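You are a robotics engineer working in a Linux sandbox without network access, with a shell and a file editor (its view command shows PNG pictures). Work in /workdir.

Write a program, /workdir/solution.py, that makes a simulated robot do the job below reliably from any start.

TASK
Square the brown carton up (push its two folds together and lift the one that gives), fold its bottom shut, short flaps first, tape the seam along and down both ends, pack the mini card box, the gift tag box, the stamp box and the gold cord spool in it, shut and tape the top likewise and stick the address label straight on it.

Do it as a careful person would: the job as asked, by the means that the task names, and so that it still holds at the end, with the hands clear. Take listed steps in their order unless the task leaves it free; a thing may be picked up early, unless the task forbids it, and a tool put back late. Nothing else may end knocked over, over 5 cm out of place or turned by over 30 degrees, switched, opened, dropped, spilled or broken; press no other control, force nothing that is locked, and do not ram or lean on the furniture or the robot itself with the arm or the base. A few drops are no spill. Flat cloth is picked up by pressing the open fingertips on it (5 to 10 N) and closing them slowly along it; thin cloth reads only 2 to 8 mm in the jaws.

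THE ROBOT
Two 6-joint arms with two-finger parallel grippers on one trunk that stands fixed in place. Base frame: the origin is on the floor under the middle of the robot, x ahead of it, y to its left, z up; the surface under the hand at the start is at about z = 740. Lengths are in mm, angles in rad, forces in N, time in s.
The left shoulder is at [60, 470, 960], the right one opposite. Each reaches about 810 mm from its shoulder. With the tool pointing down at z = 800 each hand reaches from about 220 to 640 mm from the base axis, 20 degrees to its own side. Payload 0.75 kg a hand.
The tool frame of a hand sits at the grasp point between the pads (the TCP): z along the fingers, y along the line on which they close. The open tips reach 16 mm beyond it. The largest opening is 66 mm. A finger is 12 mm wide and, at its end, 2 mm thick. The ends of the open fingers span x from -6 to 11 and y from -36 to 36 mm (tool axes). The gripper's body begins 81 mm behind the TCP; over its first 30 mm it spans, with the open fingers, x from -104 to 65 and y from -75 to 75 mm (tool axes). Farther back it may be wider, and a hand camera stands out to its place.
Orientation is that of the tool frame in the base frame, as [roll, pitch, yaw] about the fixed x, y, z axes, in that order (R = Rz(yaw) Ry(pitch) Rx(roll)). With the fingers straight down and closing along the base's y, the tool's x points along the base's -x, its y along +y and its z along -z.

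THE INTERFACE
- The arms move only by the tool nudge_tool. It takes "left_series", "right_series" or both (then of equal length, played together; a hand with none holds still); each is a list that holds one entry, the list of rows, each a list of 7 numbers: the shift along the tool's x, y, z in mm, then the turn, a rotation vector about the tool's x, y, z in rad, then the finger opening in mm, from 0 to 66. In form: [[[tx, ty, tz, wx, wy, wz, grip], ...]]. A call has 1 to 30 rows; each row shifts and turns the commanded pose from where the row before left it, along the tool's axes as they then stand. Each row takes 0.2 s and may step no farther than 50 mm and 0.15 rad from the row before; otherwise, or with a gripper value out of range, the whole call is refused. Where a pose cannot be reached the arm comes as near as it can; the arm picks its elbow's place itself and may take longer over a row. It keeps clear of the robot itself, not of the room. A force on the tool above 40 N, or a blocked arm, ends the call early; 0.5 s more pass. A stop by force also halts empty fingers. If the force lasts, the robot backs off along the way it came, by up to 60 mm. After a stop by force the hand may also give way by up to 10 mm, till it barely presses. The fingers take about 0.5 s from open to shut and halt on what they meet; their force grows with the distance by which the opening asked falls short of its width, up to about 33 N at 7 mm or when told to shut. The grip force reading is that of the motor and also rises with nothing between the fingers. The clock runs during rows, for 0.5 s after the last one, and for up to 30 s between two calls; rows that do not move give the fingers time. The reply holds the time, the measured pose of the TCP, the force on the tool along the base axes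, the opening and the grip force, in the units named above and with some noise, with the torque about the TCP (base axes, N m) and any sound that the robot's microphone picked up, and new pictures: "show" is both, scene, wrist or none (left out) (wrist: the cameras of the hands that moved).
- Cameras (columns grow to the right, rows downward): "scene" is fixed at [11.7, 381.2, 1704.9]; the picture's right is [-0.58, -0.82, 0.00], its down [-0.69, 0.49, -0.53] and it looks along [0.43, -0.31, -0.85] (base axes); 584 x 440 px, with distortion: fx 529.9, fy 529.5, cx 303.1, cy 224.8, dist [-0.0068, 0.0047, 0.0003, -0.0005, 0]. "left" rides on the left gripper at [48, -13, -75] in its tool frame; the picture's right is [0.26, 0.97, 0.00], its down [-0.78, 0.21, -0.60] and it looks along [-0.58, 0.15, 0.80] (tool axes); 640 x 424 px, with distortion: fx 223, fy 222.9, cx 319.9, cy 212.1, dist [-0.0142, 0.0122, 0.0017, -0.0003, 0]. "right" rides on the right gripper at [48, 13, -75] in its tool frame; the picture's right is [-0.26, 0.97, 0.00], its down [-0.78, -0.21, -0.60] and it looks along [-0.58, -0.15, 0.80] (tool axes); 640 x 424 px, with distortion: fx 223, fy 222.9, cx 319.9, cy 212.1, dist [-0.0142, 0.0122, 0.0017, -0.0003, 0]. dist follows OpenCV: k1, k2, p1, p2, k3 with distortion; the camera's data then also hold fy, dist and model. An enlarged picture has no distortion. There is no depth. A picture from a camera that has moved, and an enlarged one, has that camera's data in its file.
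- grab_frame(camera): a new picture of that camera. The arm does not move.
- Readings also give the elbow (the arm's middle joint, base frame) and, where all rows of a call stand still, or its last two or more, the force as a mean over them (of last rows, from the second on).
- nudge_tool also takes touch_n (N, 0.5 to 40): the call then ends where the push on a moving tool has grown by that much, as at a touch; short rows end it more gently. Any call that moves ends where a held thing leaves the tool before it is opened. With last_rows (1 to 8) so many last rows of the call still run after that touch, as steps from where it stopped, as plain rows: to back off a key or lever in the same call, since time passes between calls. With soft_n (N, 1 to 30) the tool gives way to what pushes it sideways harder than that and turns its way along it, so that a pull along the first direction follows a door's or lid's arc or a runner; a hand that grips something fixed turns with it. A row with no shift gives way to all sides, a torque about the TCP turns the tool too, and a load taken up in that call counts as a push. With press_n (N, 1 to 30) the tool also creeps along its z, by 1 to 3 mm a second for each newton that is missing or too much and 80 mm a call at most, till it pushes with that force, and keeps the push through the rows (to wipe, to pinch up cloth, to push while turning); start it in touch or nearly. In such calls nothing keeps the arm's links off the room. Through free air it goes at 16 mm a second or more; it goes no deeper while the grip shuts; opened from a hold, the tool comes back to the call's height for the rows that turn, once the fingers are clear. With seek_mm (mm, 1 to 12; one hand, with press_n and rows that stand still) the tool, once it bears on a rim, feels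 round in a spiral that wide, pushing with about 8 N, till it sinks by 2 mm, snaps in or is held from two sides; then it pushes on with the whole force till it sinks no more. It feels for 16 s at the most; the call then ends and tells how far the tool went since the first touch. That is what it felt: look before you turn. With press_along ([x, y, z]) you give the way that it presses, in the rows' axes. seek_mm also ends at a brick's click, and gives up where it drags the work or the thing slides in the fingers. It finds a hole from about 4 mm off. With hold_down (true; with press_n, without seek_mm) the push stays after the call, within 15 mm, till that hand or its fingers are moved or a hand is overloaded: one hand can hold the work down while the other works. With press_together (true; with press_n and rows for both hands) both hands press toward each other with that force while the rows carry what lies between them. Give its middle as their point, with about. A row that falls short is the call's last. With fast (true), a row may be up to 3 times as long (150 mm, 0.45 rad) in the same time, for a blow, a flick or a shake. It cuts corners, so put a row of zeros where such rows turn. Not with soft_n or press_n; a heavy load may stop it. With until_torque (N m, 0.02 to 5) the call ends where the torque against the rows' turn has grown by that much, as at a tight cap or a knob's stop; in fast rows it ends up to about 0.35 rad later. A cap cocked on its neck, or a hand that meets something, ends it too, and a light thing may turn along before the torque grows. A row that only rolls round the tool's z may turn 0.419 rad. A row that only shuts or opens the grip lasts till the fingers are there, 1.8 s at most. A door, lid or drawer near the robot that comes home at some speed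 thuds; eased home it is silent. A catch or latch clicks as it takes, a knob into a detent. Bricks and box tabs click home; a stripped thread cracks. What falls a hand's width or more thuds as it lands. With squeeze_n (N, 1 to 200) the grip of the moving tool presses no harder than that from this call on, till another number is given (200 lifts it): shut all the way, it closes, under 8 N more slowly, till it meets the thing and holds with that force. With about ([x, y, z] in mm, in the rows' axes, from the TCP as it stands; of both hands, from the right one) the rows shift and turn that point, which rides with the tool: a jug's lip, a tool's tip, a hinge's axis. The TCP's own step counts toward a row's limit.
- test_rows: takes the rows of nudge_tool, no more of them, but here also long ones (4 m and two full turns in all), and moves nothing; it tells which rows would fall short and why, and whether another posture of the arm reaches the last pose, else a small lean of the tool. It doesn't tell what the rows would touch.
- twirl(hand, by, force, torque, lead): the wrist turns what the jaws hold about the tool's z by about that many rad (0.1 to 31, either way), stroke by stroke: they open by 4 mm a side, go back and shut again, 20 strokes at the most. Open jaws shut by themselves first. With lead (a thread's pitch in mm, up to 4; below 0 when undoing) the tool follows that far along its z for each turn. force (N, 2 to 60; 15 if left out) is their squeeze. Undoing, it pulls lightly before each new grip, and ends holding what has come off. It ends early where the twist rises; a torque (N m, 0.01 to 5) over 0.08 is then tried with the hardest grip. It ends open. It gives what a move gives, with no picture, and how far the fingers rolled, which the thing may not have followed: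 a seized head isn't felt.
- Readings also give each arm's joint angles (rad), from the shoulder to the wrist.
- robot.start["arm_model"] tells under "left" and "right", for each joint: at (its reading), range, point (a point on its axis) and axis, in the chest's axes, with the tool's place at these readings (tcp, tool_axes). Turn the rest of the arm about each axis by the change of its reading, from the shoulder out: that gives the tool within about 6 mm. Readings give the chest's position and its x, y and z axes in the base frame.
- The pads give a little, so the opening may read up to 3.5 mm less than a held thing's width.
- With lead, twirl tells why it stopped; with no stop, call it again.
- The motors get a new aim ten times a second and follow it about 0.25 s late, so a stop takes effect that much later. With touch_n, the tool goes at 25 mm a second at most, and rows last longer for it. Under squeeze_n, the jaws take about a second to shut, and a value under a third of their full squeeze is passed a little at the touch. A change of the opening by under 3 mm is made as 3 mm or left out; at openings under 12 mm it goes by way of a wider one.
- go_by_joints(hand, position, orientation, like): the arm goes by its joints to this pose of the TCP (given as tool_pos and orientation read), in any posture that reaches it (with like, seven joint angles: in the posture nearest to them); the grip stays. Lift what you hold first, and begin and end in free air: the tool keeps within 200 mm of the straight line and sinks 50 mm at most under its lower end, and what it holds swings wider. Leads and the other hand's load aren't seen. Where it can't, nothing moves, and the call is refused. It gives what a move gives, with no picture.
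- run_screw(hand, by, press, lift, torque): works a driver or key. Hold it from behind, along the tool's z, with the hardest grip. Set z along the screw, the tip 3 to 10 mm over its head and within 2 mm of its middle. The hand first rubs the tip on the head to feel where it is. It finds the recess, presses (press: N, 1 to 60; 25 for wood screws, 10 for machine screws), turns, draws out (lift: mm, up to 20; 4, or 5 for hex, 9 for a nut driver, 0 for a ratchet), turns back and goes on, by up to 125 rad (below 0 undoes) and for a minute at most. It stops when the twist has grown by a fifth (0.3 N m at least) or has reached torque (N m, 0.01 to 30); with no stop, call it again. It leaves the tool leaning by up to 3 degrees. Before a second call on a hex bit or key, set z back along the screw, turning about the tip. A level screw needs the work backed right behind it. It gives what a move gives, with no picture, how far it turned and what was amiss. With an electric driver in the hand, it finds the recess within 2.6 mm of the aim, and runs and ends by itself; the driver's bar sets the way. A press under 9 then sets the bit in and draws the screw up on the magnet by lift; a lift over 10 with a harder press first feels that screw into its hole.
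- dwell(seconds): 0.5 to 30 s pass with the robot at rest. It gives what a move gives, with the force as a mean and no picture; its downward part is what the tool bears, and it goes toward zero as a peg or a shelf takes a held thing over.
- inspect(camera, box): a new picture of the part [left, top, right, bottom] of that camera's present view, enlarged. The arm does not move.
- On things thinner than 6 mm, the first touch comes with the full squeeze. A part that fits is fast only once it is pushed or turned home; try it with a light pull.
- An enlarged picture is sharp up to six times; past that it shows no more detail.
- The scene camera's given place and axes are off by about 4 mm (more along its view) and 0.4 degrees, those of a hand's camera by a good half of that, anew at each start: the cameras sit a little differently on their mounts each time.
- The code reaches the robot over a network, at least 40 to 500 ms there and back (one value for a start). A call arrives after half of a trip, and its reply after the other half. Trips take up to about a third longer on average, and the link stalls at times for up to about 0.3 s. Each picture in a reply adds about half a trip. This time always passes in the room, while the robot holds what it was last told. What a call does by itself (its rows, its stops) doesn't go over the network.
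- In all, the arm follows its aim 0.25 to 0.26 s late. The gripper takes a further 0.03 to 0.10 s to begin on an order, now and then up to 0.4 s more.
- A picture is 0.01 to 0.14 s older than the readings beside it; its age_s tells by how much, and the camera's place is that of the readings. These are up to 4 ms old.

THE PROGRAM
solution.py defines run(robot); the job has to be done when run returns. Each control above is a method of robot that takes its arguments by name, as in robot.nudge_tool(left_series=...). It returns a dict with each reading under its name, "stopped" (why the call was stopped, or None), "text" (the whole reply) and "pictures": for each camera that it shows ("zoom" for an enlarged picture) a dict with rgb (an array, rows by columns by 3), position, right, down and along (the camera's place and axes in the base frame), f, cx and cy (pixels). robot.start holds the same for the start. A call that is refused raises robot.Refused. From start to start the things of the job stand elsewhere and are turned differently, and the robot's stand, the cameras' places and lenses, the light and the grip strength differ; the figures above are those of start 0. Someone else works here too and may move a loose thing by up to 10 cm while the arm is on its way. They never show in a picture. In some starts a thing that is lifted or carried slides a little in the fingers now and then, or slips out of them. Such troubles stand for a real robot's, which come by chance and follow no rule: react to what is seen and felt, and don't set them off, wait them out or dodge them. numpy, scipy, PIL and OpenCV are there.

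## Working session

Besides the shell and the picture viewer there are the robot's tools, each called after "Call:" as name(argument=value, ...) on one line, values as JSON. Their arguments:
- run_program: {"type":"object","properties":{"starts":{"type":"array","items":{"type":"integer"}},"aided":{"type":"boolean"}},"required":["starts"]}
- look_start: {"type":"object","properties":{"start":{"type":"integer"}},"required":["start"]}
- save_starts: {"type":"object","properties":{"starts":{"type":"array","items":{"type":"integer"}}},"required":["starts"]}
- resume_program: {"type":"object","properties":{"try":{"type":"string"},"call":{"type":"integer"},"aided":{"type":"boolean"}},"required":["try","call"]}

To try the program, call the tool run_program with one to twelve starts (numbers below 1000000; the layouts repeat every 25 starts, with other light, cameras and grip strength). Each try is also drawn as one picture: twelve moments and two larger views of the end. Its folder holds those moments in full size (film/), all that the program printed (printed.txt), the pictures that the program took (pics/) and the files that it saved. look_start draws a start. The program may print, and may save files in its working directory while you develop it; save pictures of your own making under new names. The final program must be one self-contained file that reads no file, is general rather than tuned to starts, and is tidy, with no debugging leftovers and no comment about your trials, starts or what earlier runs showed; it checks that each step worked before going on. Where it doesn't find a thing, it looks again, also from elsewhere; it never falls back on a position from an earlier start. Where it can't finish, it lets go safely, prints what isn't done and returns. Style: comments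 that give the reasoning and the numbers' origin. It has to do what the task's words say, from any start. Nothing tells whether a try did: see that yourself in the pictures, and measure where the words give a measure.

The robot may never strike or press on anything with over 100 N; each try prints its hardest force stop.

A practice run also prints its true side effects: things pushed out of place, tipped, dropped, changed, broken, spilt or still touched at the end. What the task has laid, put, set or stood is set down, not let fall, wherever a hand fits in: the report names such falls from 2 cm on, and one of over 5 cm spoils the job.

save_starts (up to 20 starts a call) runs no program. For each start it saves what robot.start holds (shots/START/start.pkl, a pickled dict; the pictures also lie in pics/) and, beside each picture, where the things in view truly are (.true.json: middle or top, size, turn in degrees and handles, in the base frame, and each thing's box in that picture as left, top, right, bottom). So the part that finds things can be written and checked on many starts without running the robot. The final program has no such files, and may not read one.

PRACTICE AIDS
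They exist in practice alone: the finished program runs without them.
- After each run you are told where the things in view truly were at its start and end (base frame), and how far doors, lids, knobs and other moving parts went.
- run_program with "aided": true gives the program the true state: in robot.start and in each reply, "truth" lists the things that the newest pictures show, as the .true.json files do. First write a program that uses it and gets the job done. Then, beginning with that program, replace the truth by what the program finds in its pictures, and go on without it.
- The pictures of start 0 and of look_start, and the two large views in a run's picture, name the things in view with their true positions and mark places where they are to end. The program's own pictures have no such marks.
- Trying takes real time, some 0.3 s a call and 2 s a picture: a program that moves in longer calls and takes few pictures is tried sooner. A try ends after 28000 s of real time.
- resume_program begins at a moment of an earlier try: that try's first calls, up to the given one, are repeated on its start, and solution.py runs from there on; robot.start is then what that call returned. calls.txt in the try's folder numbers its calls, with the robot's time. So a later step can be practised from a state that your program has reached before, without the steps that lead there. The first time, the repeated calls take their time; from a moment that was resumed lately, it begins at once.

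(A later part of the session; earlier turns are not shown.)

```bash
cd /workdir && cat src/f_things.py src/x_dev.py src/x_exp.py src/x_main.py src/x_truth.py; cat ls.sh lq.sh b.sh q4.py
```

```text
# ---------------------------------------------------------------------------
# The things. Their sizes were measured in enlarged pictures.
# ---------------------------------------------------------------------------
BOARD = 3.5
LONG, SHORT, FLAP = 220.0, 160.0, 80.0
FLAT = 2 * DEG                  # skew of the carton as it comes
WALL_HALF = (47.0, 50.5)        # half height of the short and of the long walls: the long flaps shut over the short ones


class Carton:
    """Four walls round the z axis of the frame T: 0 and 2 are the short ones, at +x and -x, 1 and 3 the long ones.

    skew is the angle between neighbouring walls (90 degrees when square). folds[end, wall] is how far a flap is
    folded in, and taped[end] whether tape lies on that end. End 0 is at +z, and is always the end being worked on.
    """

    def __init__(self, T, skew, folds, taped=(False, False)):
        self.T, self.skew, self.folds, self.taped = T, skew, np.array(folds, float), taped

    def but(self, T=None, skew=None, folds=None, taped=None):
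        """A copy with these changes; folds (new angles by wall) and taped are those of end 0."""
        other = Carton(self.T if T is None else T, self.skew if skew is None else skew, self.folds,
                       self.taped if taped is None else (taped, self.taped[1]))
        for wall, angle in (folds or {}).items():
            other.folds[0, wall] = angle
        return other

    def upended(self):
        """The same carton with its ends' numbers swapped, by half a turn of the frame about x."""
        return Carton(self.T @ pose(R=rx(np.pi)), np.pi - self.skew, self.folds[::-1][:, [0, 3, 2, 1]], self.taped[::-1])

    def sheared(self, skew, held):
        """The carton at another skew, with this wall where it was."""
        other = self.but(skew=skew)
        return other.but(T=self.wall(held) @ inv(other.wall(held)) @ other.T)

    def wall(self, i):
        """Frame in the middle of a wall's board: x points outward, y along the wall."""
        R = rz((self.skew - np.pi / 2, np.pi / 2)[i % 2] + np.pi * (i // 2))
        middle = (LONG / 2 * X, SHORT / 2 * level(self.skew))[i % 2] * (1, -1)[i // 2]
        return self.T @ pose(middle + R[:, 0] * BOARD / 2, R)

    def flap(self, i, angle=None, end=0):
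        """Frame in the middle of a flap's fold: x points out of its outer face, z to its free edge."""
        angle = self.folds[end, i] if angle is None else angle
        return self.wall(i) @ pose(R=rx(np.pi * end)) @ pose(WALL_HALF[i % 2] * Z, ry(-angle))

    def walls(self):
        return [(self.wall(i), np.array([BOARD / 2, (SHORT, LONG)[i % 2] / 2, WALL_HALF[i % 2]])) for i in range(4)]

    def plate(self, i, angle=None, end=0, length=FLAP):
        half = (SHORT, LONG)[i % 2] / 2 - BOARD
        return box(self.flap(i, angle, end), [-BOARD / 2, -half, 0], [BOARD / 2, half, length])

    def boxes(self, stubs=()):
        """Walls and flaps; of the flaps of end 0 that are named in stubs, which a hand works on, only the inner half."""
        return self.walls() + [self.plate(i, None, end, FLAP / (1 + (end == 0 and i in stubs))) for i in range(4) for end in (0, 1)]

    def solids(self):
        """All that shows edges. The tape is 48 mm wide and reaches halfway down the walls."""
        x, z = LONG / 2 + BOARD + 0.3, WALL_HALF[1] + BOARD + 0.3
        return self.boxes() + [box(self.T, [-x, -24, 0], [x, 24, sign * z]) for taped, sign in zip(self.taped, (1, -1)) if taped]

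    def thing(self):
        """The carton as a rigid Thing, in a level frame at its middle."""
        solids = placed(pose(-self.T[:3, 3]), self.solids())
        return Thing(solids, {"brown": np.array([T[:3, 3] for T, _ in solids[:4]])}, solids, self.T[2, 3] - TABLE, ASKEW)

    def carried(self, F):
        """The carton when that level frame has gone to F."""
        return self.but(T=F @ pose(R=self.T[:3, :3]))

    def outline(self):
        return box_corners(self.boxes())

    def middle(self):
        """Middle of gravity."""
        plates = self.boxes()
        return np.average([T[:3, 3] for T, _ in plates], 0, [half.prod() for _, half in plates])

    def floor(self):
        """Frame on the table under the wall that the carton lies on: x along it, y toward the top flaps."""
        return pose([*self.wall(3)[:2, 3], TABLE], rz(heading(self.T[:3, 0])))

    def on_table(self, clear=0.0):
        return self.but(T=shifted(self.T, (TABLE + clear - self.outline()[:, 2].min()) * Z))

    def mishaps(self):
        """What the carton may have become when a step went wrong: sheared, or toppled over one of its sides."""
        sheared = [self.but(skew=skew * DEG) for skew in (2, 14, 28, 44, 60, 76, 92, 108, 124) if not any(self.taped)]
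        toppled = [self.but(T=self.T @ pose(R=rot(axis * sign * np.pi / 2))) for axis in np.eye(3) for sign in (1, -1) if abs(self.T[2, :3] @ axis) < 0.5]
        return [carton.on_table() for carton in sheared + toppled]


def lying_carton(floor, skew, folds=np.zeros((2, 4))):
    """The carton on a long wall, bottom flaps toward the robot."""
    return Carton(floor @ pose(SHORT / 2 * np.array([np.cos(skew), 0, np.sin(skew)]) + BOARD * Z, rx(np.pi / 2)), skew, folds)


# The tape gun's frame: origin in the middle of its roller, x from the handle to the roller, z along the roller,
# upward as it lies on its side.
ROLLER = 11.8
GUN_HEIGHT = 30.0
GUN_ROLL = np.array([-104.5, 58.5, 0])


def gun_balls():
    """As hand_balls, in the gun's frame; the roller itself is left out, since it is meant to touch."""
    rim = [(*(GUN_ROLL + 40 * level(a))[:2], z, 15, 6) for a in np.arange(8) * np.pi / 4 for z in (-15, 14)]
    return np.array(rim + [(x, 31, 0, 19, 8) for x in (-200, -230, -260, -285)] + [(-38, 12, z, 16, 2) for z in (-14, 10)], float)


GUN_TIP = np.array([-182.0, 31, -16])


def gun_grip(tilt):
    """The hand takes the handle just behind the roll, where the weight twists the grip least, leaning forward (degrees)."""
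    return tip_pose(GUN_TIP + [0.7 * tilt, 0, 0], axes(ry(-tilt * DEG) @ -Z, y=-Y))


GUN_MIDDLE = np.array([-120.0, 50, 0])
GUN_HELD = np.array([-182.0, 31, -5])


def gun_pose(roller, elevation, way):
    """The gun upright, with its handle pointing along `way` and raised by the elevation (degrees)."""
    return pose(roller, axes(np.cross(Z, way), x=-np.cos(elevation * DEG) * way - np.sin(elevation * DEG) * Z))


# Size of each of the goods, and its place in the carton: toward the left arm, across and above the floor. They
# are piled up at one end, so that the short flap at the other end has room to be creased.
GOODS = {"mini card box": ((120, 56, 34), (34, 38, 0)), "gift tag box": ((104, 54, 28), (36, -38, 0)),
         "stamp box": ((70, 48, 30), (35, 38, 34)), "gold cord spool": ((46, 46, 34), (35, -38, 28))}
ON_GOODS = 108      # degrees at which the other short flap comes to lie on the pile


def good_balls(size):
    """As hand_balls, in the frame on the middle of a good's foot."""
    r = size[2] / 2
    return np.array([(x * (size[0] / 2 - r + 3), y * (size[1] / 2 - r + 3), r, r, 4) for x in (-1, 0, 1) for y in (-1, 1)])


LABEL = (114.0, 76.0)       # its frame, and the feeder's, lies on the middle of the edge that sticks out, with x along the label
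PINCH = np.array([13.0, 0, 0])      # where it is held; some 22 mm of it stick out
DROOP = 21 * DEG                    # by how much its far end bends down when it is held level


def hanging_label(F, droop):
    """The edges of the label that is pinched in the frame F, bent like a beam under its own weight, and the frame of its free end."""
    edges, length, half = [], (LABEL[0] - PINCH[0]) / 4, LABEL[1] / 2
    for bend in np.diff(1 - (1 - np.array([0, 1, 3, 5, 7]) / 8) ** 3):
        F = F @ pose(R=ry(bend * droop)) @ pose(length * X)
        edges += [box(F, [-length, y, 0], [0, y, 0.2]) for y in (-half, half)]
    return edges + [box(F, [0, -half, 0], [0, half, 0.2])], F


# A thing in its own frame: the solids whose edges show, points on it by their colour, the boxes to keep clear of,
# the frame's height above the table, and the turns (degrees) that are tried in a search for it.
Thing = namedtuple("Thing", "solids patches bulk height turns")
ASKEW, ANY_WAY = range(-42, 43, 7), range(0, 180, 10)


def grid(xs, ys, z):
    return np.array([(x, y, z) for x in xs for y in ys], float)


def ring(middle, radius):
    return np.array([middle + radius * level(a) for a in np.arange(10) * np.pi / 5])


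def good(name, colour):
    x, y, z = GOODS[name][0]
    body = [box(HERE, [-x / 2, -y / 2, 0], [x / 2, y / 2, z])]
    return Thing(body, {colour: grid(np.linspace(8 - x / 2, x / 2 - 8, 6), np.linspace(8 - y / 2, y / 2 - 8, 4), z)}, body, 4, ANY_WAY)


SHEET, FEEDER = box(HERE, [0, -LABEL[1] / 2, 0], [LABEL[0], LABEL[1] / 2, 0.3]), box(HERE, [24, -60, -75], [142, 60, 0])
TRAY = box(HERE, [-95, -135, 0], [95, 135, 7])
PAPER = {"white": grid(np.linspace(6, LABEL[0] - 6, 6), (-33, -11, 11, 33), 0)}
THINGS = {
    "mini card box": good("mini card box", "blue"), "gift tag box": good("gift tag box", "green"), "stamp box": good("stamp box", "red"),
    "gold cord spool": good("gold cord spool", "brown")._replace(
        solids=[cylinder(HERE, *sizes) for sizes in ((23, 32, 34), (23, 0, 2), (20, 2, 32), (3.5, 30, 34.2))], turns=[0]),
    "tray": Thing([TRAY], {"grey": np.r_[grid((-84, 84), range(-120, 121, 30), 5), grid(range(-60, 61, 30), (-126, 126), 5)]}, [TRAY], 0, ANY_WAY),
    "tape gun": Thing([cylinder(pose(GUN_ROLL), *sizes) for sizes in ((53.5, -24, 24), (36.5, 20, 25), (14, 20, 28))]
                      + [cylinder(HERE, ROLLER, -25, 25), box(HERE, [-299, 20.5, -15], [-164, 41.5, 13])],
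                      {"red": np.r_[ring(GUN_ROLL + 25 * Z, 25), grid(range(-290, -170, 12), [31], 10)], "amber": ring(GUN_ROLL + 24 * Z, 46)},
                      [box(pose(GUN_ROLL, rz(a * DEG)), [-54, -22, -30], [54, 22, 28]) for a in (0, 45, 90, 135)]
                      + [box(HERE, [-60, -14, -30], [13, 40, 26]), box(HERE, [-302, 19, -19], [-140, 43, 17])], GUN_HEIGHT, ASKEW),
    "label": Thing([SHEET], PAPER, [], 2 * (WALL_HALF[1] + BOARD), ANY_WAY),
    "label feeder": Thing([SHEET, FEEDER], PAPER | {"dark": np.r_[grid(range(45, 136, 18), (-50, 50), 0), grid([130], (-25, 0, 25), 0)]}, [FEEDER], 75, ASKEW)}

import re, pickle, os, sys, json, traceback, time as _time
np.set_printoptions(linewidth=200, suppress=True, precision=2)
_dbg = []
def DEBUG(d): _dbg.append(d)
class Spy:
    """Counts calls and keeps the newest truth."""
    def __init__(self, robot, n=0):
        self._r, self.n, self.start, self.Refused, self.truth, self.log = robot, n, robot.start, robot.Refused, {}, []
        self.since = {}; self._take(robot.start)
    def _take(self, r):
        self.last = r
        if 'time_s' in r: self.t = r['time_s']
        if r.get('pictures'):
            self.fresh = {t['name']: t for t in r.get('truth') or []}
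            self.truth.update(self.fresh); self.since.update(self.fresh)
        else: self.since = {}
    def __getattr__(self, name):
        f = getattr(self._r, name)
        def g(**kw):
            r = f(**kw); self.n += 1; self._take(r)
            extra = [l for l in r['text'].split('\n') if not re.fullmatch(r'stops so far: \d+, the hardest at \d+ N', l) and not l.startswith(('left_', 'right_', 'time_s', 'chest', 'left joints', 'right joints'))]
            if name == 'nudge_tool' and extra: print('   [call %d] %s' % (self.n, ' | '.join(extra)[:300]))
            return r
        return g
def dump(obj):
    if isinstance(obj, (Rig, Arm, Chain, View)) or type(obj).__name__ in ('Job', 'Carton', 'Gun'):
        return ('#obj', type(obj).__name__, {k: dump(v) for k, v in obj.__dict__.items() if k not in ('robot', 'left', 'right') and not callable(v)})
    if type(obj).__name__ == 'Held': return ('#held', obj.arm.name) + tuple(obj[1:])
    if isinstance(obj, dict): return {k: dump(v) for k, v in obj.items()}
    if isinstance(obj, (list, tuple)): return type(obj)(dump(v) for v in obj)
    return obj
def undump(d):
    if isinstance(d, tuple) and len(d) == 3 and isinstance(d[0], str) and d[0] == '#obj':
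        o = object.__new__(globals()[d[1]]); o.__dict__.update(undump(d[2]))
        if d[1] == 'Job' and getattr(o, 'held', None): o.held = Held(o.rig.arms[o.held[1]], *o.held[2:])
        if d[1] == 'Carton': o.__dict__.setdefault('taped', (False, bool(o.folds[1, 1] > 1)))
        if d[1] == 'Rig': o.left, o.right = o.arms['left'], o.arms['right']
        return o
    if isinstance(d, dict): return {k: undump(v) for k, v in d.items()}
    if isinstance(d, (list, tuple)): return type(d)(undump(v) for v in d)
    return d

def checkpoint(job, name):
    """Save the state so that a later run can resume here."""
    n = job.rig.robot.n
    pickle.dump(dump(dict(job=job, n=n, truth=job.rig.robot.truth)), open('ck_%s.pkl' % name, 'wb'))
    print('== checkpoint %s at call %d, t=%.1f' % (name, n, job.rig.robot.t))
def restore_any(robot, options):
    def miss(o):
        run, name = o; d = undump(pickle.load(open('/workdir/runs/%s/%s.pkl' % (run, ('ck_%03d' if os.path.exists('/workdir/runs/%s/ck_%03d.pkl' % (run, name)) else 'see_%03d') % name), 'rb')))
        return sum(np.abs(a.read_q - a.chain.angles(robot.start[h + '_joint angles'])).sum() for h, a in d['job'].rig.arms.items())
    return restore(robot, *min(options, key=miss))
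def restore(robot, run, name):
    d = undump(pickle.load(open('/workdir/runs/%s/%s.pkl' % (run, ('ck_%03d' if os.path.exists('/workdir/runs/%s/ck_%03d.pkl' % (run, name)) else 'see_%03d') % name), 'rb'))); d.setdefault('n', name)
    job = d['job']; job.rig.robot = Spy(robot, d['n']); job.rig.robot.truth = d['truth'] | job.rig.robot.truth
    for h, a in job.rig.arms.items():
        was = a.read_q; a.read(robot.start)
        if np.abs(was - a.read_q).max() > 0.01: print('!! resume mismatch', h, was, a.read_q)
    return job
def keep(name, obj): pickle.dump(dump(obj), open(name + '.pkl', 'wb'))
def tell(rig, label='', look=True):
    """Print the carton's true state."""
    if look: rig.look('scene')
    T = rig.robot.fresh; s = label + ' [%d]' % rig.robot.n
    if 'brown carton' in T: c = T['brown carton']; s += ' C %s yaw %s tilt %s' % (c['centre'], c['yaw'], c['tilt'])
    if 'brown carton inside' in T: s += ' in %s' % T['brown carton inside']['top']
    for n, t in sorted(T.items()):
        if 'now' in t and abs(t['now']) > 0.5 and n not in ('brown carton back wall',): s += ' %s=%d' % (''.join(w[0] if w not in ('back',) else 'K' for w in n.split()[2:]), t['now'])
    for h, a in rig.arms.items(): s += ' |%s d%s F%s w%.0f' % (h[0], np.round(a.now[:3, 3] - a.aim[:3, 3]), np.round(a.force), a.width)
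    print(s)
def gun_truth(rig):
    t = rig.robot.fresh.get('red tape gun'); return t and {k: t[k] for k in ('centre', 'yaw', 'tilt', 'handles') if k in t}

import builtins
def print(*a, **k):
    if os.path.basename(sys.argv[0]).startswith('robot_link') or 'robot_link' in str(sys.modules.get('__main__')):
        with open('log.txt', 'a') as f: builtins.print(*a, **k, file=f)
        if not str(a[0] if a else '').startswith(('Trouble', 'Not done', 'The ')): return
    builtins.print(*a, **k)
def tip(p,z,x=None,y=None): return tip_pose(p,axes(z,x=x,y=y))
def gunpose(p,eps,t=-X):
    a=np.cross(Z,t); return pose(p,axes(a,x=-(np.cos(eps*DEG)*t+np.sin(eps*DEG)*Z)))
def gerr(job):
    rig=job.rig; g=gun_truth(rig); G=rig.right.now@inv(job.grip)
    if g:
        c,h=at(inv(G),g['centre']),at(inv(G),g['handles'][0]); d=c-h
        print('      gun err',np.round(c-[-142,48.5,-1]),'swivel %.1f pry %.1f'%(np.arctan2(d[2],d[0])/DEG,np.arctan2(d[1],d[0])/DEG-10.25),'roller',np.round(G[:3,3]))
def gfix(job,look=False,take=True):
    rig=job.rig
    if look: rig.look('scene')
    g=gun_truth(rig)
    if not g: print('no gun'); return
    H=rig.right.now; P=at(inv(H),[g['centre'],g['handles'][0]]); P0=np.array([[-142,48.5,-1],[-236,33,-1]]); g0=gun_grip(0)
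    def f(x):
        G=inv(g0)@pose(x[:3])@turn_about(GUN_HELD,[0,x[3]/100,x[4]/100]); return G
    x=least_squares(lambda x:np.r_[(at(f(x),P0)-P).ravel(),x[:3]*.1],np.zeros(5)).x
    job.grip=inv(f(x)) if take else job.grip; c=job.carton; far=c.T[:3,0]*np.sign(c.T[0,0]); F=pose(c.T[:3,3],axes(Z,x=far)); G=inv(F)@H@f(x)
    print('      gun t%.0f'%rig.robot.t,np.round(x[:3]),'swivel %.1f pry %.1f'%(-x[3]/100/DEG,x[4]/100/DEG),'roller',np.round(G[:3,3]),'axis',np.round(G[:3,2]/DEG),'elev %.0f'%(np.arctan2(-G[2,0],G[0,0])/DEG),'F',rig.right.force)

def tracer(job, when, snap, step=3):
    """split plays into pieces and call snap() after each while when() holds"""
    rig = job.rig; play = rig.play
    def spy(joints, **o):
        if not when(): return play(joints, **o)
        n = len(next(iter(joints.values())))
        for k in range(0, n, step):
            if not play({h: q[k:k + step] for h, q in joints.items()}, **o): return False
            snap()
        return True
    rig.play = spy
def sheet(ims, cols, size=(320, 240), name='a'):
    ims = [cv2.resize(i, size, interpolation=cv2.INTER_AREA)[..., ::-1] for i in ims]; ims += [ims[0] * 0] * (-len(ims) % cols)
    cv2.imwrite('/workdir/v/%s.png' % name, np.vstack([np.hstack(ims[i:i + cols]) for i in range(0, len(ims), cols)]))
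RESUME = []
STOP = None
def run(robot):
    instrument()
    job = restore_any(robot, RESUME) if RESUME else Job(Spy(robot))
    try: job.work()
    except Stop: pass

WALLS = ('right', 'back', 'left', 'front')
def sym(c, k):
    """the 4 relabelings of a carton (each is its own inverse)"""
    if k & 1: c = c.upended()
    if k & 2: c = Carton(c.T @ pose(R=rz(np.pi)), c.skew, c.folds[:, [2, 3, 0, 1]], c.taped)
    return c
def true_carton(guess, T):
    def res(x, c0):
        c = Carton(c0.T @ pose(x[:3], rot(x[3:6] / 100)), c0.skew + x[6] / 100, c0.folds); r = [x * 0.003]
        for i, w in enumerate(WALLS):
            t = T.get('brown carton' if i == 3 else 'brown carton %s wall' % w)
            if t: r.append(c.wall(i)[:3, 3] - t['centre'])
            if t and 'axis' in t: r.append(30 * np.cross(c.T[:3, 2], t['axis']))
            if t and i in (0, 2): r.append([2 * (c.skew / DEG - t['now'])])
            if t and i == 1: r.append([2 * (180 - c.skew / DEG - t['now'])])
            for e, n in enumerate(('bottom', 'top')):
                t = T.get('brown carton %s %s flap' % (w, n))
                if t: r += [c.flap(i, end=e)[:3, 3] - t['pivot'], 0.5 * (at(c.flap(i, t['now'] * DEG, e), [0, 0, 40]) - t['centre'])]
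        return np.concatenate(r)
    fits = [(least_squares(res, np.zeros(7), args=(sym(guess, k),), method='lm' if len(res(np.zeros(7), guess)) > 7 else 'trf'), k) for k in range(4)]
    f, k = min(fits, key=lambda f: f[0].cost + 1e-3 * (f[0].x ** 2).sum()); c0 = sym(guess, k); x = f.x
    c = Carton(c0.T @ pose(x[:3], rot(x[3:6] / 100)), c0.skew + x[6] / 100, c0.folds, c0.taped); seen = np.zeros((2, 4))
    for i, w in enumerate(WALLS):
        for e, n in enumerate(('bottom', 'top')):
            t = T.get('brown carton %s %s flap' % (w, n))
            if t: c.folds[e, i] = t['now'] * DEG; seen[e, i] = 1
    return sym(c, k), sym(Carton(c.T, c.skew, seen), k).folds, f.cost
def cstr(c, seen=np.ones((2, 4))):
    f = lambda e: ','.join('%d' % round(a / DEG) if s else '?' for a, s in zip(c.folds[e], seen[e]))
    return 'K%s hd %.0f up%s skew %.0f F0[%s] F1[%s]' % (np.round(c.T[:3, 3]), heading(c.T[:3, 0]) / DEG, np.round(c.T[2, :3] / DEG), c.skew / DEG, f(0), f(1))
def TELL(job, label, guess=None, look=True):
    rig = job.rig
    if look: rig.look('scene')
    c, seen, cost = true_carton(guess or job.carton, rig.robot.fresh)
    s = '%s [%d] %s' % (label, rig.robot.n, cstr(c, seen)) + (' cost %.0f' % cost if cost > 12 else '')
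    for h, a in rig.arms.items(): s += ' |%s d%s w%.0f' % (h[0], np.round(a.now[:3, 3] - a.aim[:3, 3]), a.width)
    print(re.sub(r'\.(?=[ \]])', '', re.sub(r' +', ' ', s)).replace('[ ', '[').replace('-0 ', '0 ').replace('-0]', '0]'))
    return c
def NOTE(*a):
    def f(v):
        if isinstance(v, np.ndarray) and v.shape == (3, 3): return 'z%s y%s' % (np.round(v[:, 2], 2), np.round(v[:, 1], 2))
        if isinstance(v, tuple): return '(' + ','.join(f(u) for u in v) + ')'
        return '%.2f' % v if isinstance(v, float) else str(v)
    print('  ', *map(f, a))
def WHY(arm, poses, scenes, width=0.0):
    Q = []
    for T in poses: Q.append(arm.solve(T))
    M, r, w = arm_balls(arm, Q, width); out = []
    for k, (m, q) in enumerate(zip(M, Q)):
        sc = scenes if isinstance(scenes, Obstacles) else scenes[k]
        s = r + w - sc.distance(m); i = s.argmax()
        if s[i] > 1 or strain(arm, q) > 0.3: out.append('#%d short %.0f ball%s at%s strain %.1f%s' % (k, s[i], np.round(at(inv(poses[k]), m[i])).astype(int), np.round(m[i]).astype(int), strain(arm, q), np.round(q / DEG).astype(int)))
    for o in out[:4]: print('      ', re.sub(' +', ' ', o))
def squeeze(s): return re.sub(r'\.(?=[ \]])', '', re.sub(' +', ' ', s)).replace('[ ', '[').replace('-0 ', '0 ').replace('-0]', '0]')
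TRUE = {'tape gun': 'red tape gun', 'label feeder': 'address label', 'label': 'address label', 'tray': 'goods tray'}
def true_frame(n, T):
    t = T.get(TRUE.get(n, n))
    if t: return pose([*t['centre'][:2], TABLE + THINGS[n].height], rz(t['yaw'] * DEG)) @ (pose([139, -50, 0]) if 'gun' in n else pose(R=rz(np.pi / 2)) @ pose(-57 * X) if 'label' in n else HERE)
def instrument():
    def wrap_(name, after=None, before=None):
        f = getattr(Job, name)
        def g(job, *a, **k):
            if before: before(job, *a)
            r = f(job, *a, **k)
            if after: after(job, r, *a)
            return r
        g.__name__ = name; setattr(Job, name, g)
    def record(job, S, *a):
        R = job.rig.robot; R.fresh = dict(R.since); fr = sys._getframe(2); kind = fr.f_code.co_name
        keep('see_%03d' % R.n, dict(kind=kind, views=[x.view for x in S], truth=R.fresh, job=job))
    def carton(job, r, *a):
        R = job.rig.robot; c = job.carton; out = 'carton [%d] %s' % (R.n, cstr(c).split(' F1')[0])
        if R.fresh:
            t, seen, cost = true_carton(c, R.fresh); e = np.linalg.norm(c.outline() - t.outline(), axis=1).max()
            out += ' err %.0f' % e + (' TRUE ' + cstr(t, seen) if e > 11 else '')
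        print(squeeze(out))
    def located(job, r, hand, names, *a):
        out = 'located [%d]' % job.rig.robot.n
        for n in names:
            F, G = job.places[n], true_frame(n, job.rig.robot.fresh); out += ' %s %s %.0f' % (n[:5], np.round(F[:2, 3]), heading(F[:3, 0]) / DEG)
            if G is not None: out += ' e%s' % np.round(F[:3, 3] - G[:3, 3])
        print(squeeze(out))
    def gun(job, r, *a):
        G = inv(job.seam_frame()) @ job.rig.right.now @ inv(job.grip); out = '   roller [%d] %s axis %s w%.0f' % (job.rig.robot.n, np.round(G[:3, 3]), np.round(G[:3, 2] / DEG), job.rig.right.width)
        g = job.rig.robot.fresh.get('red tape gun')
        if g: out += ' err %s' % np.round(at(G, [[-139, 50, -1], [-233, 33, -1]]) - at(inv(job.seam_frame()), [g['centre'], g['handles'][0]])).ravel()
        print(squeeze(out))
    def step(job, r, *a):
        R = job.rig.robot; keep('ck_%03d' % R.n, dict(job=job, n=R.n, truth=R.truth)); print('== %d %s %s' % (R.n, r[0].__name__, ' '.join(map(str, r[1:]))))
        if STOP and (r[0].__name__, job.carton and job.carton.taped[1]) == STOP: raise Stop
    wrap_('sights', record); wrap_('see_carton', carton); wrap_('seek_carton', carton); wrap_('hold_shut', carton); wrap_('locate', located); wrap_('see_held_gun', gun); wrap_('next_step', step)
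class Stop(Exception): pass
# ls.sh RUN : short summary of each try of a run
for d in runs/$1_start*; do echo "#### $d"; python3 - $d/log.txt <<'PY'
import sys,re
L=open(sys.argv[1]).read().split('\n'); o=[]; errs=[]; 
for l in L:
    l=re.sub(r' +',' ',l); l=re.sub(r'F1\[[^]]*\]|up\[0 0 57\] ','',l)
    if l.startswith('=='): o.append(' '+l[3:].strip().replace('fold_short ','').replace(' True','').replace(' False','').replace('pack ','')[:15]+';')
    elif l.startswith(('Trouble','The ','Not done',' seek','Traceback')) or 'stopped in' in l and 'call' in l or 'out of reach' in l and 'call' in l or 'refused' in l: o.append('\n  !'+l[:150]+'\n')
    elif l.startswith('carton'):
        m=re.search(r'err (\d+)',l)
        if m: errs.append(int(m[1]))
        if m and int(m[1])>17: o.append('\n  ?'+l[:170]+'\n')
    elif l.startswith((' label at',' floor',' room')) or re.match(r' tape [-T.]{21}',l): o.append(l[:70])
    elif 'heard' in l and re.search('thud|click|crack|snap, rip|rip, snap',l): o.append(l.replace('[call ','[').replace(' heard:',''))
    elif re.match(r' (pick|plan|pack|label|square|short|slide) ',l):
        m=re.search(r' (\d+\.\d\d) ',l)
        if m and 5<float(m[1])<12 and not l.startswith((' plan [1]',' plan [3]',' short')): o.append(' $'+l[:m.end()])
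print(''.join(o).replace('\n\n','\n')); print('carton err median',sorted(errs)[len(errs)//2] if errs else None)
PY
done
# lq.sh run_start [from call] [to call] [width]
d=$(ls -d runs/$(echo $1 | sed 's/_/_start/')); awk -v a=${2:-0} -v b=${3:-9999} '/^== /{n=$2} n>=a && n<=b' $d/log.txt | grep -v 'pick \|  plan \|^  *#\|slide\|swing\| short \|^ *fit \|held gun\|^stopped\|  lay (\|     tape ' | awk '/unmoved/ && $3+0>0.55 && /carton/ {next} {print}' | sed 's/  */ /g; s/F1\[[^]]*\]//; s/up\[[^]]*\]//; s/\[call \([0-9]*\)\] heard:/\1/; s/ axis \[[^]]*\]//; s/^carton //' | cut -c1-${4:-130} | awk '/^ [0-9]+ |^== /{printf "%s;", $0; next} {print}'
python3 build.py a_geom.py b_kin.py c_rig.py d_cal.py e_plan.py f_things.py g_see.py h_job.py x_dev.py x_truth.py x_exp.py x_main.py
exec(open('/workdir/pl.py').read())
for a in sys.argv[1:]:
    d=rec(a); j=d['job']; t,seen,_=true_carton(j.carton,d['truth']); S=j.seam_frame()
    o=a+' '+cstr(t,seen).split(' F1')[0]
    for h,arm in j.rig.arms.items(): o+=' |%s tip%s d%s F%s q%s'%(h[0],np.round(at(inv(S)@arm.now,TIP*Z)),np.round((arm.now[:3,3]-arm.aim[:3,3])@S[:3,:3]),np.round(arm.force@S[:3,:3]),np.round(arm.q/DEG))
    print(squeeze(o))
```

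```bash
cd /workdir && sh ls.sh 089; awk '/^== 541/{p=1} p' runs/089_start101/log.txt | head -40 | cut -c1-260
```

```text
#### runs/089_start101
 0 survey; 61 square_up; room [376. 126.] -96.94 19.70 -> [500. 134.] -98.00 1.50 3.36 floor [-2.22 0.61] [-2.29 -1.83] 96 stand_up; 111 flare; 141 right; 162 left; 183 crease_long;
  ! [call 204] stopped in row 23 (right hand): the force on the tool passed its limit at 40 N (the readings are from after the stop); the commanded pose 
  !Trouble: an arm met something that it should not have.
  ! seek 0.78
 217 crease_long; 253 seal; tape TTTTTTTTTTTTTTTTTT--- 346 roll; 359 stand_up; 374 flare; 405 mini card b; 428 gift tag bo; 453 stamp box; 477 gold cord s; 502 right; 523 left; 541 crease_long;
  !Trouble: the carton has moved.
  ! seek 0.69
 576 crease_long;
  !Trouble: the carton has moved.
  ! seek 0.70
 612 crease_long;
  !Trouble: the carton has moved.
  ! seek 0.63
  ?carton [643] K[419 74 792] hd -13 skew 93 F0[89,-20,80,2] err 19 TRUE K[420 73 792] hd -14 skew 92 F0[90,-20,66,3] 
 648 crease_long;
  !Trouble: the carton has moved.
  ! seek 0.70
 684 crease_long;
  !Trouble: the carton has moved.
  ! seek 0.71
 720 crease_long;
  !Not done: shut and tape the top, stick the label on.

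carton err median 3
#### runs/089_start102
 0 survey; 61 square_up; room [462. -46.] -75.96 37.58 -> [500. -6.] -94.00 1.31 3.02 floor [-0.84 -0.7 ] [-1.18 -0.3 ] 94 stand_up;
  !Trouble: the hands have no room to take the carton by a flap.
  ! seek 0.81
 103 stand_up;
  !Trouble: the hands have no room to take the carton by a flap.
  ! seek 0.82
 112 stand_up;
  !Trouble: the hands have no room to take the carton by a flap.
  ! seek 0.81
 121 stand_up;
  !Trouble: the hands have no room to take the carton by a flap.
  ! seek 0.81
 130 stand_up;
  !Trouble: the hands have no room to take the carton by a flap.
  ! seek 0.81
 139 stand_up;
  !Not done: fold and tape the bottom, pack the mini card box, pack the gift tag box, pack the stamp box, pack the gold cord spool, shut and tape the top

carton err median 9
#### runs/089_start104
 0 survey; 61 square_up; room [363. 161.] -81.87 17.42 -> [485. 185.] -94.00 3.24 7.05 floor [-0.02 0.07] [-1.76 -0.96] 97 stand_up; 112 flare; 142 right; 163 left; 184 crease_long; 220 seal; tape TTTTTTTTTTTTTTTTTT--- 314 roll; 327 stand_up; 342 flare; 372 mini card b; 399 gift tag bo; 427 stamp box; 453 gold cord s; 481 right; 502 left; 520 crease_long;
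  !Trouble: the carton has moved.
  ! seek 0.75
 555 crease_long;
  !Trouble: the carton has moved.
  ! seek 0.76
 591 crease_long;
  !Trouble: the carton has moved.
  ! seek 0.77
 627 crease_long;
  !Trouble: the carton has moved.
  ! seek 0.76
 663 crease_long;
  !Trouble: the carton has moved.
  ! seek 0.75
 699 crease_long;
  !Not done: shut and tape the top, stick the label on.

carton err median 5
#### runs/089_start108
 0 survey; 61 square_up; room [433. 128.] -108.26 6.08 -> [515. 128.] -98.00 2.01 3.00 floor [-0.4 0.97] [-2.75 -1.68] 96 stand_up; 111 flare; 141 right; 162 left; 183 crease_long;
  !Trouble: the carton has moved.
  ! seek 0.74
 221 crease_long; 257 seal; tape TTTTTTTTTTTTTTTTTT--- 345 roll; 358 stand_up; 373 flare; $ plan [3, 1] 6.57  403 mini card b; 428 gift tag bo;
  ! [call 442] stopped in row 4 (left hand): the held thing left the tool; the commanded pose is now the measured one
  !Trouble: an arm met something that it should not have.
  ! seek 0.70
 453 gift tag bo; 476 stamp box; 499 gold cord s; 520 right; 541 left; 559 crease_long;
  !Trouble: the carton has moved.
  ! seek 0.77
 594 crease_long; 628 seal; [701] rip, snap, rip
  !Trouble: the tape did not run off in one piece.
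  ! seek 0.59
  ?carton [707] K[419 -6 793] hd -36 skew 92 F0[89,84,86,72] err 28 TRUE K[422 -4 792] hd -35 skew 92 F0[92,90,90,90] 
  ?carton [719] K[420 -7 792] hd -36 up[1 0 57] skew 92 F0[87,86,85,68] err 33 TRUE K[422 -4 792] hd -35 skew 92 F0[92,90,90,90] 
 719 seal; [797] snap, rip tape TTTTTTTTTTTTTTTTTT--- 811 take_label; $ label 5.38  824 lay_label; 841 press_label; label at [ -1.99 -35.73 0.6 ] 0.19 label at [ -1.69 -36. 0.17] 0.22
  !The carton is packed, taped and labelled; the label is 0 degrees off the seam.

carton err median 6
== 541 crease_long 
   swing [420  10]
   plan [1] 2.94 (left,(0,-50,1))
   plan [3] 7.48 (left,(-40,20,-1))
   plan [1] 12.00
   plan [3] 0.57 (right,(0,0,1))
   unmoved carton 0.79 [1. 1. 0.] 0.18
   pick look left 0.01 (112,46,0)
   pick look right 0.07 (-112,46,0)
   fit 577.42 0.84
carton [555] K[419 6 791] hd -36 up[0 0 57] skew 92 F0[90,-21,54,-24] err 2
   plan [2, np.int64(3)] 1.14 (left,(z[ 0.49 -0.24 -0.84] y[0.52 0.85 0.06],-30.00)) (right,(z[ 0.23  0.74 -0.64] y[-0.87  0.45  0.21],0,0))
   unmoved carton 0.85 [-0.  1.  0.] 0.25
   plan [np.int64(1)] 0.49 (left,(z[-0.24 -0.64 -0.73] y[-0.61  0.69 -0.39],0,0))
   unmoved carton 0.58 [-39.  76.  -1.] 23.63
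Trouble: the carton has moved.
   seek 0.69
carton [571] K[379 80 792] hd -12 up[0 0 57] skew 92 F0[88,-21,56,2] err 3
   pick look left 0.14 (112,46,0)
   pick look right 0.10 (-112,46,0)
   fit 478.22 0.83
carton [576] K[379 80 792] hd -12 up[0 0 57] skew 93 F0[91,-21,56,3] err 2
== 576 crease_long 
   swing [420  10]
   plan [1] 0.31 (left,(0,0,1))
   plan [3] 0.48 (left,(0,20,1))
   plan [1] 12.00
   plan [3] 0.67 (right,(0,30,1))
   unmoved carton 0.83 [0. 0. 0.] 0.11
   pick look left 0.09 (112,46,0)
   pick look right 0.02 (-112,46,0)
   fit 520.33 0.82
carton [590] K[420 14 791] hd -36 up[0 0 57] skew 92 F0[91,-20,56,3] err 3
   plan [2, np.int64(3)] 1.07 (right,(z[ 0.21  0.39 -0.9 ] y[-0.95  0.31 -0.09],0,0)) (left,(z[ 0.48 -0.24 -0.84] y[-0.52 -0.85 -0.06],-24.00))
   unmoved carton 0.85 [-0.  1.  1.] 0.21
   plan [np.int64(1)] 0.62 (left,(z[-0.24 -0.63 -0.74] y[-0.96  0.03  0.28],0,0))
   unmoved carton 0.15 [-0.  0.  0.] 8.51
Trouble: the carton has moved.
   seek 0.70
carton [607] K[414 76 792] hd -13 up[-1 0 57] skew 92 F0[87,-18,66,2] err 4
```

```bash
cd /workdir && cat src/a_geom.py src/b_kin.py; cat pl.py sv.py | head -90
```

```text
import copy
from collections import Counter, namedtuple

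import cv2
import numpy as np
from scipy import ndimage
from scipy.optimize import least_squares
from scipy.spatial.distance import cdist
from scipy.spatial.transform import Rotation

# ---------------------------------------------------------------------------
# Geometry. A pose is a 4 x 4 matrix in the base frame; lengths are in mm.
# ---------------------------------------------------------------------------
X, Y, Z = np.eye(3)
HERE = np.eye(4)
DEG = np.pi / 180
HANDS = ("left", "right")
CAMERAS = HANDS + ("scene",)


class Trouble(Exception):
    """A step that could not be done."""


def unit(v):
    v = np.asarray(v, float)
    return v / np.linalg.norm(v)


def rot(v):
    """Matrix of a rotation vector."""
    return cv2.Rodrigues(np.asarray(v, float).reshape(3, 1))[0]


def rotvec(R):
    return Rotation.from_matrix(R).as_rotvec()


def pose(p=(0, 0, 0), R=None):
    T = np.eye(4)
    T[:3, 3] = p
    if R is not None:
        T[:3, :3] = R
    return T


def inv(T):
    return pose(-T[:3, :3].T @ T[:3, 3], T[:3, :3].T)


def at(T, P):
    """Points given in the frame T, in the frame that T is given in."""
    return np.asarray(P, float) @ T[:3, :3].T + T[:3, 3]


def shifted(T, d):
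    return pose(d) @ T


def turn_about(point, v):
    R = rot(v)
    return pose(np.asarray(point, float) - R @ point, R)


def axes(z, x=None, y=None):
    """Rotation with this z axis and with x (or y) as near as can be to the given way."""
    z = unit(z)
    if x is not None:
        x = unit(np.asarray(x, float) - z * (z @ x))
        return np.column_stack([x, np.cross(z, x), z])
    y = unit(np.asarray(y, float) - z * (z @ y))
    return np.column_stack([np.cross(y, z), y, z])


def blend(A, B, s):
    R = A[:3, :3] @ rot(s * rotvec(A[:3, :3].T @ B[:3, :3]))
    return pose(A[:3, 3] + s * (B[:3, 3] - A[:3, 3]), R)


def gap(A, B):
    """Distance and angle between two poses."""
    return np.linalg.norm(A[:3, 3] - B[:3, 3]), np.linalg.norm(rotvec(A[:3, :3].T @ B[:3, :3]))


def wrap(a):
    return (a + np.pi) % (2 * np.pi) - np.pi


def heading(v):
    return np.arctan2(v[1], v[0])


def level(angle):
    return np.array([np.cos(angle), np.sin(angle), 0.0])


def rx(a):
    c, s = np.cos(a), np.sin(a)
    return np.array([[1, 0, 0], [0, c, -s], [0, s, c]])


def ry(a):
    c, s = np.cos(a), np.sin(a)
    return np.array([[c, 0, s], [0, 1, 0], [-s, 0, c]])


def rz(a):
    c, s = np.cos(a), np.sin(a)
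    return np.array([[c, -s, 0], [s, c, 0], [0, 0, 1]])


class Chain:
    """One arm: waist, shoulder, elbow and a wrist whose three axes meet in a point.

    Its angles are those of the readings without the unused third one; waist, forearm roll and
    tool roll are signed so that the same formulas serve both arms.
    """

    def __init__(self, model, chest):
        used = [0, 1, 3, 4, 5, 6]
        point = np.array(model["point"])[used] + chest
        self.side = 1 if point[0][1] > 0 else -1
        self.sign = np.array([-self.side, 1, 1, -self.side, 1, -self.side])
        self.limit = np.sort(np.array(model["range"])[used] * self.sign[:, None], axis=1)
        self.shoulder = point[1]
        upper = point[2] - point[1]
        self.upper = np.linalg.norm(upper)
        self.fore = np.linalg.norm(point[4] - point[2])
        self.hand = np.linalg.norm(np.array(model["tcp"]) + chest - point[4])
        q = self.angles(model["at"])
        self.crook = np.arctan2(upper @ level(q[0]), upper[2]) - q[1]

    def angles(self, reading):
        return np.array(reading)[[0, 1, 3, 4, 5, 6]] * self.sign

    def reading(self, q):
        return np.insert(q * self.sign, 2, 0.0).tolist()

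    def links(self, q):
        """Elbow, wrist, the six joint axes and the tool's pose."""
        R0 = rz(q[0])
        elbow = self.shoulder + self.upper * (R0 @ ry(q[1] + self.crook)[:, 2])
        R2 = R0 @ ry(q[1] + q[2])
        wrist = elbow + self.fore * R2[:, 2]
        R4 = R2 @ rz(q[3]) @ ry(q[4])
        R = R4 @ rz(q[5])
        joint_axes = np.array([Z, R0[:, 1], R0[:, 1], R2[:, 2], R4[:, 1], R[:, 2]])
        return elbow, wrist, joint_axes, pose(wrist + self.hand * R[:, 2], R)

    def forward(self, q):
        return self.links(q)[3]

    def jacobian(self, q):
        elbow, wrist, a, T = self.links(q)
        arms = T[:3, 3] - np.array([self.shoulder, self.shoulder, elbow, wrist, wrist, wrist])
        return np.vstack([np.cross(a, arms).T, a.T])

    def inverse(self, T, near=None, flip=None):
        """Angles for a tool pose (elbow up); a pose out of reach gives the stretched arm.

        Of the two wrist postures it takes the one nearer to `near`, or the one named by `flip`.
        """
        w = T[:3, 3] - self.hand * T[:3, 2] - self.shoulder
        waist = np.arctan2(w[1], w[0])
        d = np.linalg.norm(w)
        bend = np.arccos(np.clip((d * d - self.upper ** 2 - self.fore ** 2) / (2 * self.upper * self.fore), -1, 1))
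        lean = np.arctan2(np.hypot(w[0], w[1]), w[2]) - np.arctan2(
            self.fore * np.sin(bend), self.upper + self.fore * np.cos(bend))
        M = (rz(waist) @ ry(lean + bend)).T @ T[:3, :3]
        found = []
        for s in ((1, -1) if flip is None else (-1,) if flip else (1,)):
            q = np.array([waist, lean - self.crook, bend + self.crook, np.arctan2(s * M[1, 2], s * M[0, 2]),
                          s * np.arccos(np.clip(M[2, 2], -1, 1)), np.arctan2(s * M[2, 1], -s * M[2, 0])])
            if near is not None:
                q[[3, 5]] = near[[3, 5]] + wrap(q[[3, 5]] - near[[3, 5]])
            found.append(q)
        return found[0] if near is None else min(found, key=lambda q: np.abs(q - near).sum())

    def weight(self, q, load=None):
        """Torque of gravity about each joint (N m); load is (kg, point in the tool frame)."""
        elbow, wrist, a, T = self.links(q)
        s = self.shoulder
        # Masses (kg) of an arm of this build, each with the last joint that carries it.
        parts = [(0.8, s + 0.7 * (elbow - s), 1), (0.8, elbow + 0.35 * (wrist - elbow), 2),
                 (0.3, elbow + 0.85 * (wrist - elbow), 3), (0.4, wrist + 45 * T[:3, 2], 4),
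                 (0.7, wrist + 115 * T[:3, 2] - 10 * T[:3, 0], 5)]
        if load is not None:
            parts.append((load[0], at(T, load[1]), 5))
        pivots = np.array([s, s, elbow, wrist, wrist, wrist])
        torque = np.zeros(6)
        for mass, centre, last in parts:
            d = centre - pivots[:last + 1]
            torque[:last + 1] += 9.81e-3 * mass * (d[:, 0] * a[:last + 1, 1] - d[:, 1] * a[:last + 1, 0])
        return torque

    def room(self, q):
        """How far (rad) the angles are from the nearest joint stop or from the stretched arm."""
        return min((q - self.limit[:, 0]).min(), (self.limit[:, 1] - q).min(), q[2] - self.crook - 0.05)

exec(open('/workdir/off.py').read())
import time
cv2.setNumThreads(1)
def rec(a):
    p=a.split(':'); return load(glob.glob('runs/%s/see_%03d.pkl'%(p[0].replace('_','_start'),int(p[1])))[0])
def index():
    f='/workdir/index.pkl'; I=pickle.load(open(f,'rb')) if os.path.exists(f) else {}
    for p in sorted(glob.glob('runs/*/see_*.pkl')):
        k=p.split('/')[1].replace('start','')+':'+str(int(p.split('_')[-1][:-4]))
        if k not in I: I[k]=pickle.load(open(p,'rb'))['kind']
    pickle.dump(I,open(f,'wb')); return I
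def sights(d): return [Sight(v,d['job'].rig.arms.values()) for v in d['views']]
def others(d,without=()): return [b for n,bs in d['job'].things.items() if n not in ('table','stand','tray')+tuple(without) for b in bs]
def draw(S,solids,oth=(),truth=None,step=5):
    ims=[]
    for s in S:
        im=s.view.rgb.copy(); im[s.depth<1e3]//=2; im[s.depth<1e3,2]+=60
        for so,c in ((truth,(0,255,0)),(solids,(255,0,255))):
            if so: o=Outline(s,so,so+list(oth),step); dots(im,s.view.project(o.P[s.shows(o.P)]),c,0.9)
        ims.append(im)
    return ims
def pmap(f,ks):
    import multiprocessing as mp
    with mp.Pool(2) as p: return p.map(f,ks,1)
# sv.py cols scale run:NNN[:viewidx] ... -> v/a.png
exec(open('/workdir/off.py').read())
ims=[]
for a in sys.argv[3:]:
    p=a.split(':'); d=load(glob.glob('runs/%s/see_%03d.pkl'%(p[0].replace('_','_start'),int(p[1])))[0])
    ims+=[v.rgb for k,v in enumerate(d['views']) if len(p)<3 or str(k) in p[2]]
save('a',ims,int(sys.argv[1]),float(sys.argv[2]))
```

```bash
cd /workdir && ls runs/089_start101 | grep -E 'see_(5[4-9]|60)' | tr '\n' ' '; sed -n '556,572p' runs/089_start101/calls.txt | cut -c1-150; ls runs/084*/ | head; ls runs/084*/*.py 2>/dev/null
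```

```text
see_541.pkl see_544.pkl see_555.pkl see_558.pkl see_565.pkl see_571.pkl see_576.pkl see_579.pkl see_590.pkl see_593.pkl see_601.pkl see_607.pkl 556 1133.9 s nudge_tool
557 1134.1 s inspect
558 1134.5 s inspect
559 1137.0 s nudge_tool
560 1143.7 s nudge_tool
561 1149.5 s nudge_tool
562 1151.8 s nudge_tool
563 1157.5 s nudge_tool
564 1157.7 s inspect
565 1158.1 s grab_frame
566 1160.5 s nudge_tool
567 1162.8 s nudge_tool
568 1165.1 s nudge_tool
569 1165.3 s inspect
570 1165.7 s grab_frame
571 1166.1 s inspect
572 1180.4 s nudge_tool
calls.txt
ck_525.pkl
ck_590.pkl
ck_613.pkl
ck_622.pkl
ck_631.pkl
ck_640.pkl
film
film.png
log.txt
runs/084_start45/solution.py
```

```bash
cd /workdir && tail -22 runs/084_start45/solution.py; python3 sv.py 2 0.75 089_101:558 089_101:565; python3 q4.py 089_101:558 089_101:565
```

```text
        return True
    rig.play = spy
def sheet(ims, cols, size=(320, 240), name='a'):
    ims = [cv2.resize(i, size, interpolation=cv2.INTER_AREA)[..., ::-1] for i in ims]; ims += [ims[0] * 0] * (-len(ims) % cols)
    cv2.imwrite('/workdir/v/%s.png' % name, np.vstack([np.hstack(ims[i:i + cols]) for i in range(0, len(ims), cols)]))

RESUME = [('083_start45', 525), ('083_start28', 636)]
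STOP = None
def run(robot):
    instrument()
    job = restore_any(robot, RESUME) if RESUME else Job(Spy(robot))
    ims = []
    def when():
        names = []; f = sys._getframe()
        while f: names.append(f.f_code.co_name); f = f.f_back
        return 'bend' in names and 'approach' not in names and len(ims) < 16
    def snap():
        v = job.rig.look('scene', job.carton.outline(), 1.5); ims.append(v.rgb); TELL(job, 't', look=False); sheet(ims, 4)
        print('     F', job.rig.left.force, job.rig.right.force)
    tracer(job, when, snap, 3)
    try: job.work()
    except Stop: pass
089_101:558 K[419 6 792] hd -36 up[0 0 57] skew 92 F0[90,-21,53,-24] |l tip[-116 26 82] d[1 0 1] F[2 0 3] q[-62 8 110 30 38 -49] |r tip[18 -165 77] d[0 0 -1] F[1 0 3] q[37 1 130 81 27 -88]
089_101:565 K[380 80 792] hd -12 up[0 0 57] skew 92 F0[90,-21,56,3] |l tip[-12 158 89] d[0 -1 4] F[-15 -3 0] q[-21 39 64 -44 81 -46] |r tip[2 -38 -43] d[0 1 2] F[0 1 2] q[45 34 103 87 20 -91]
```

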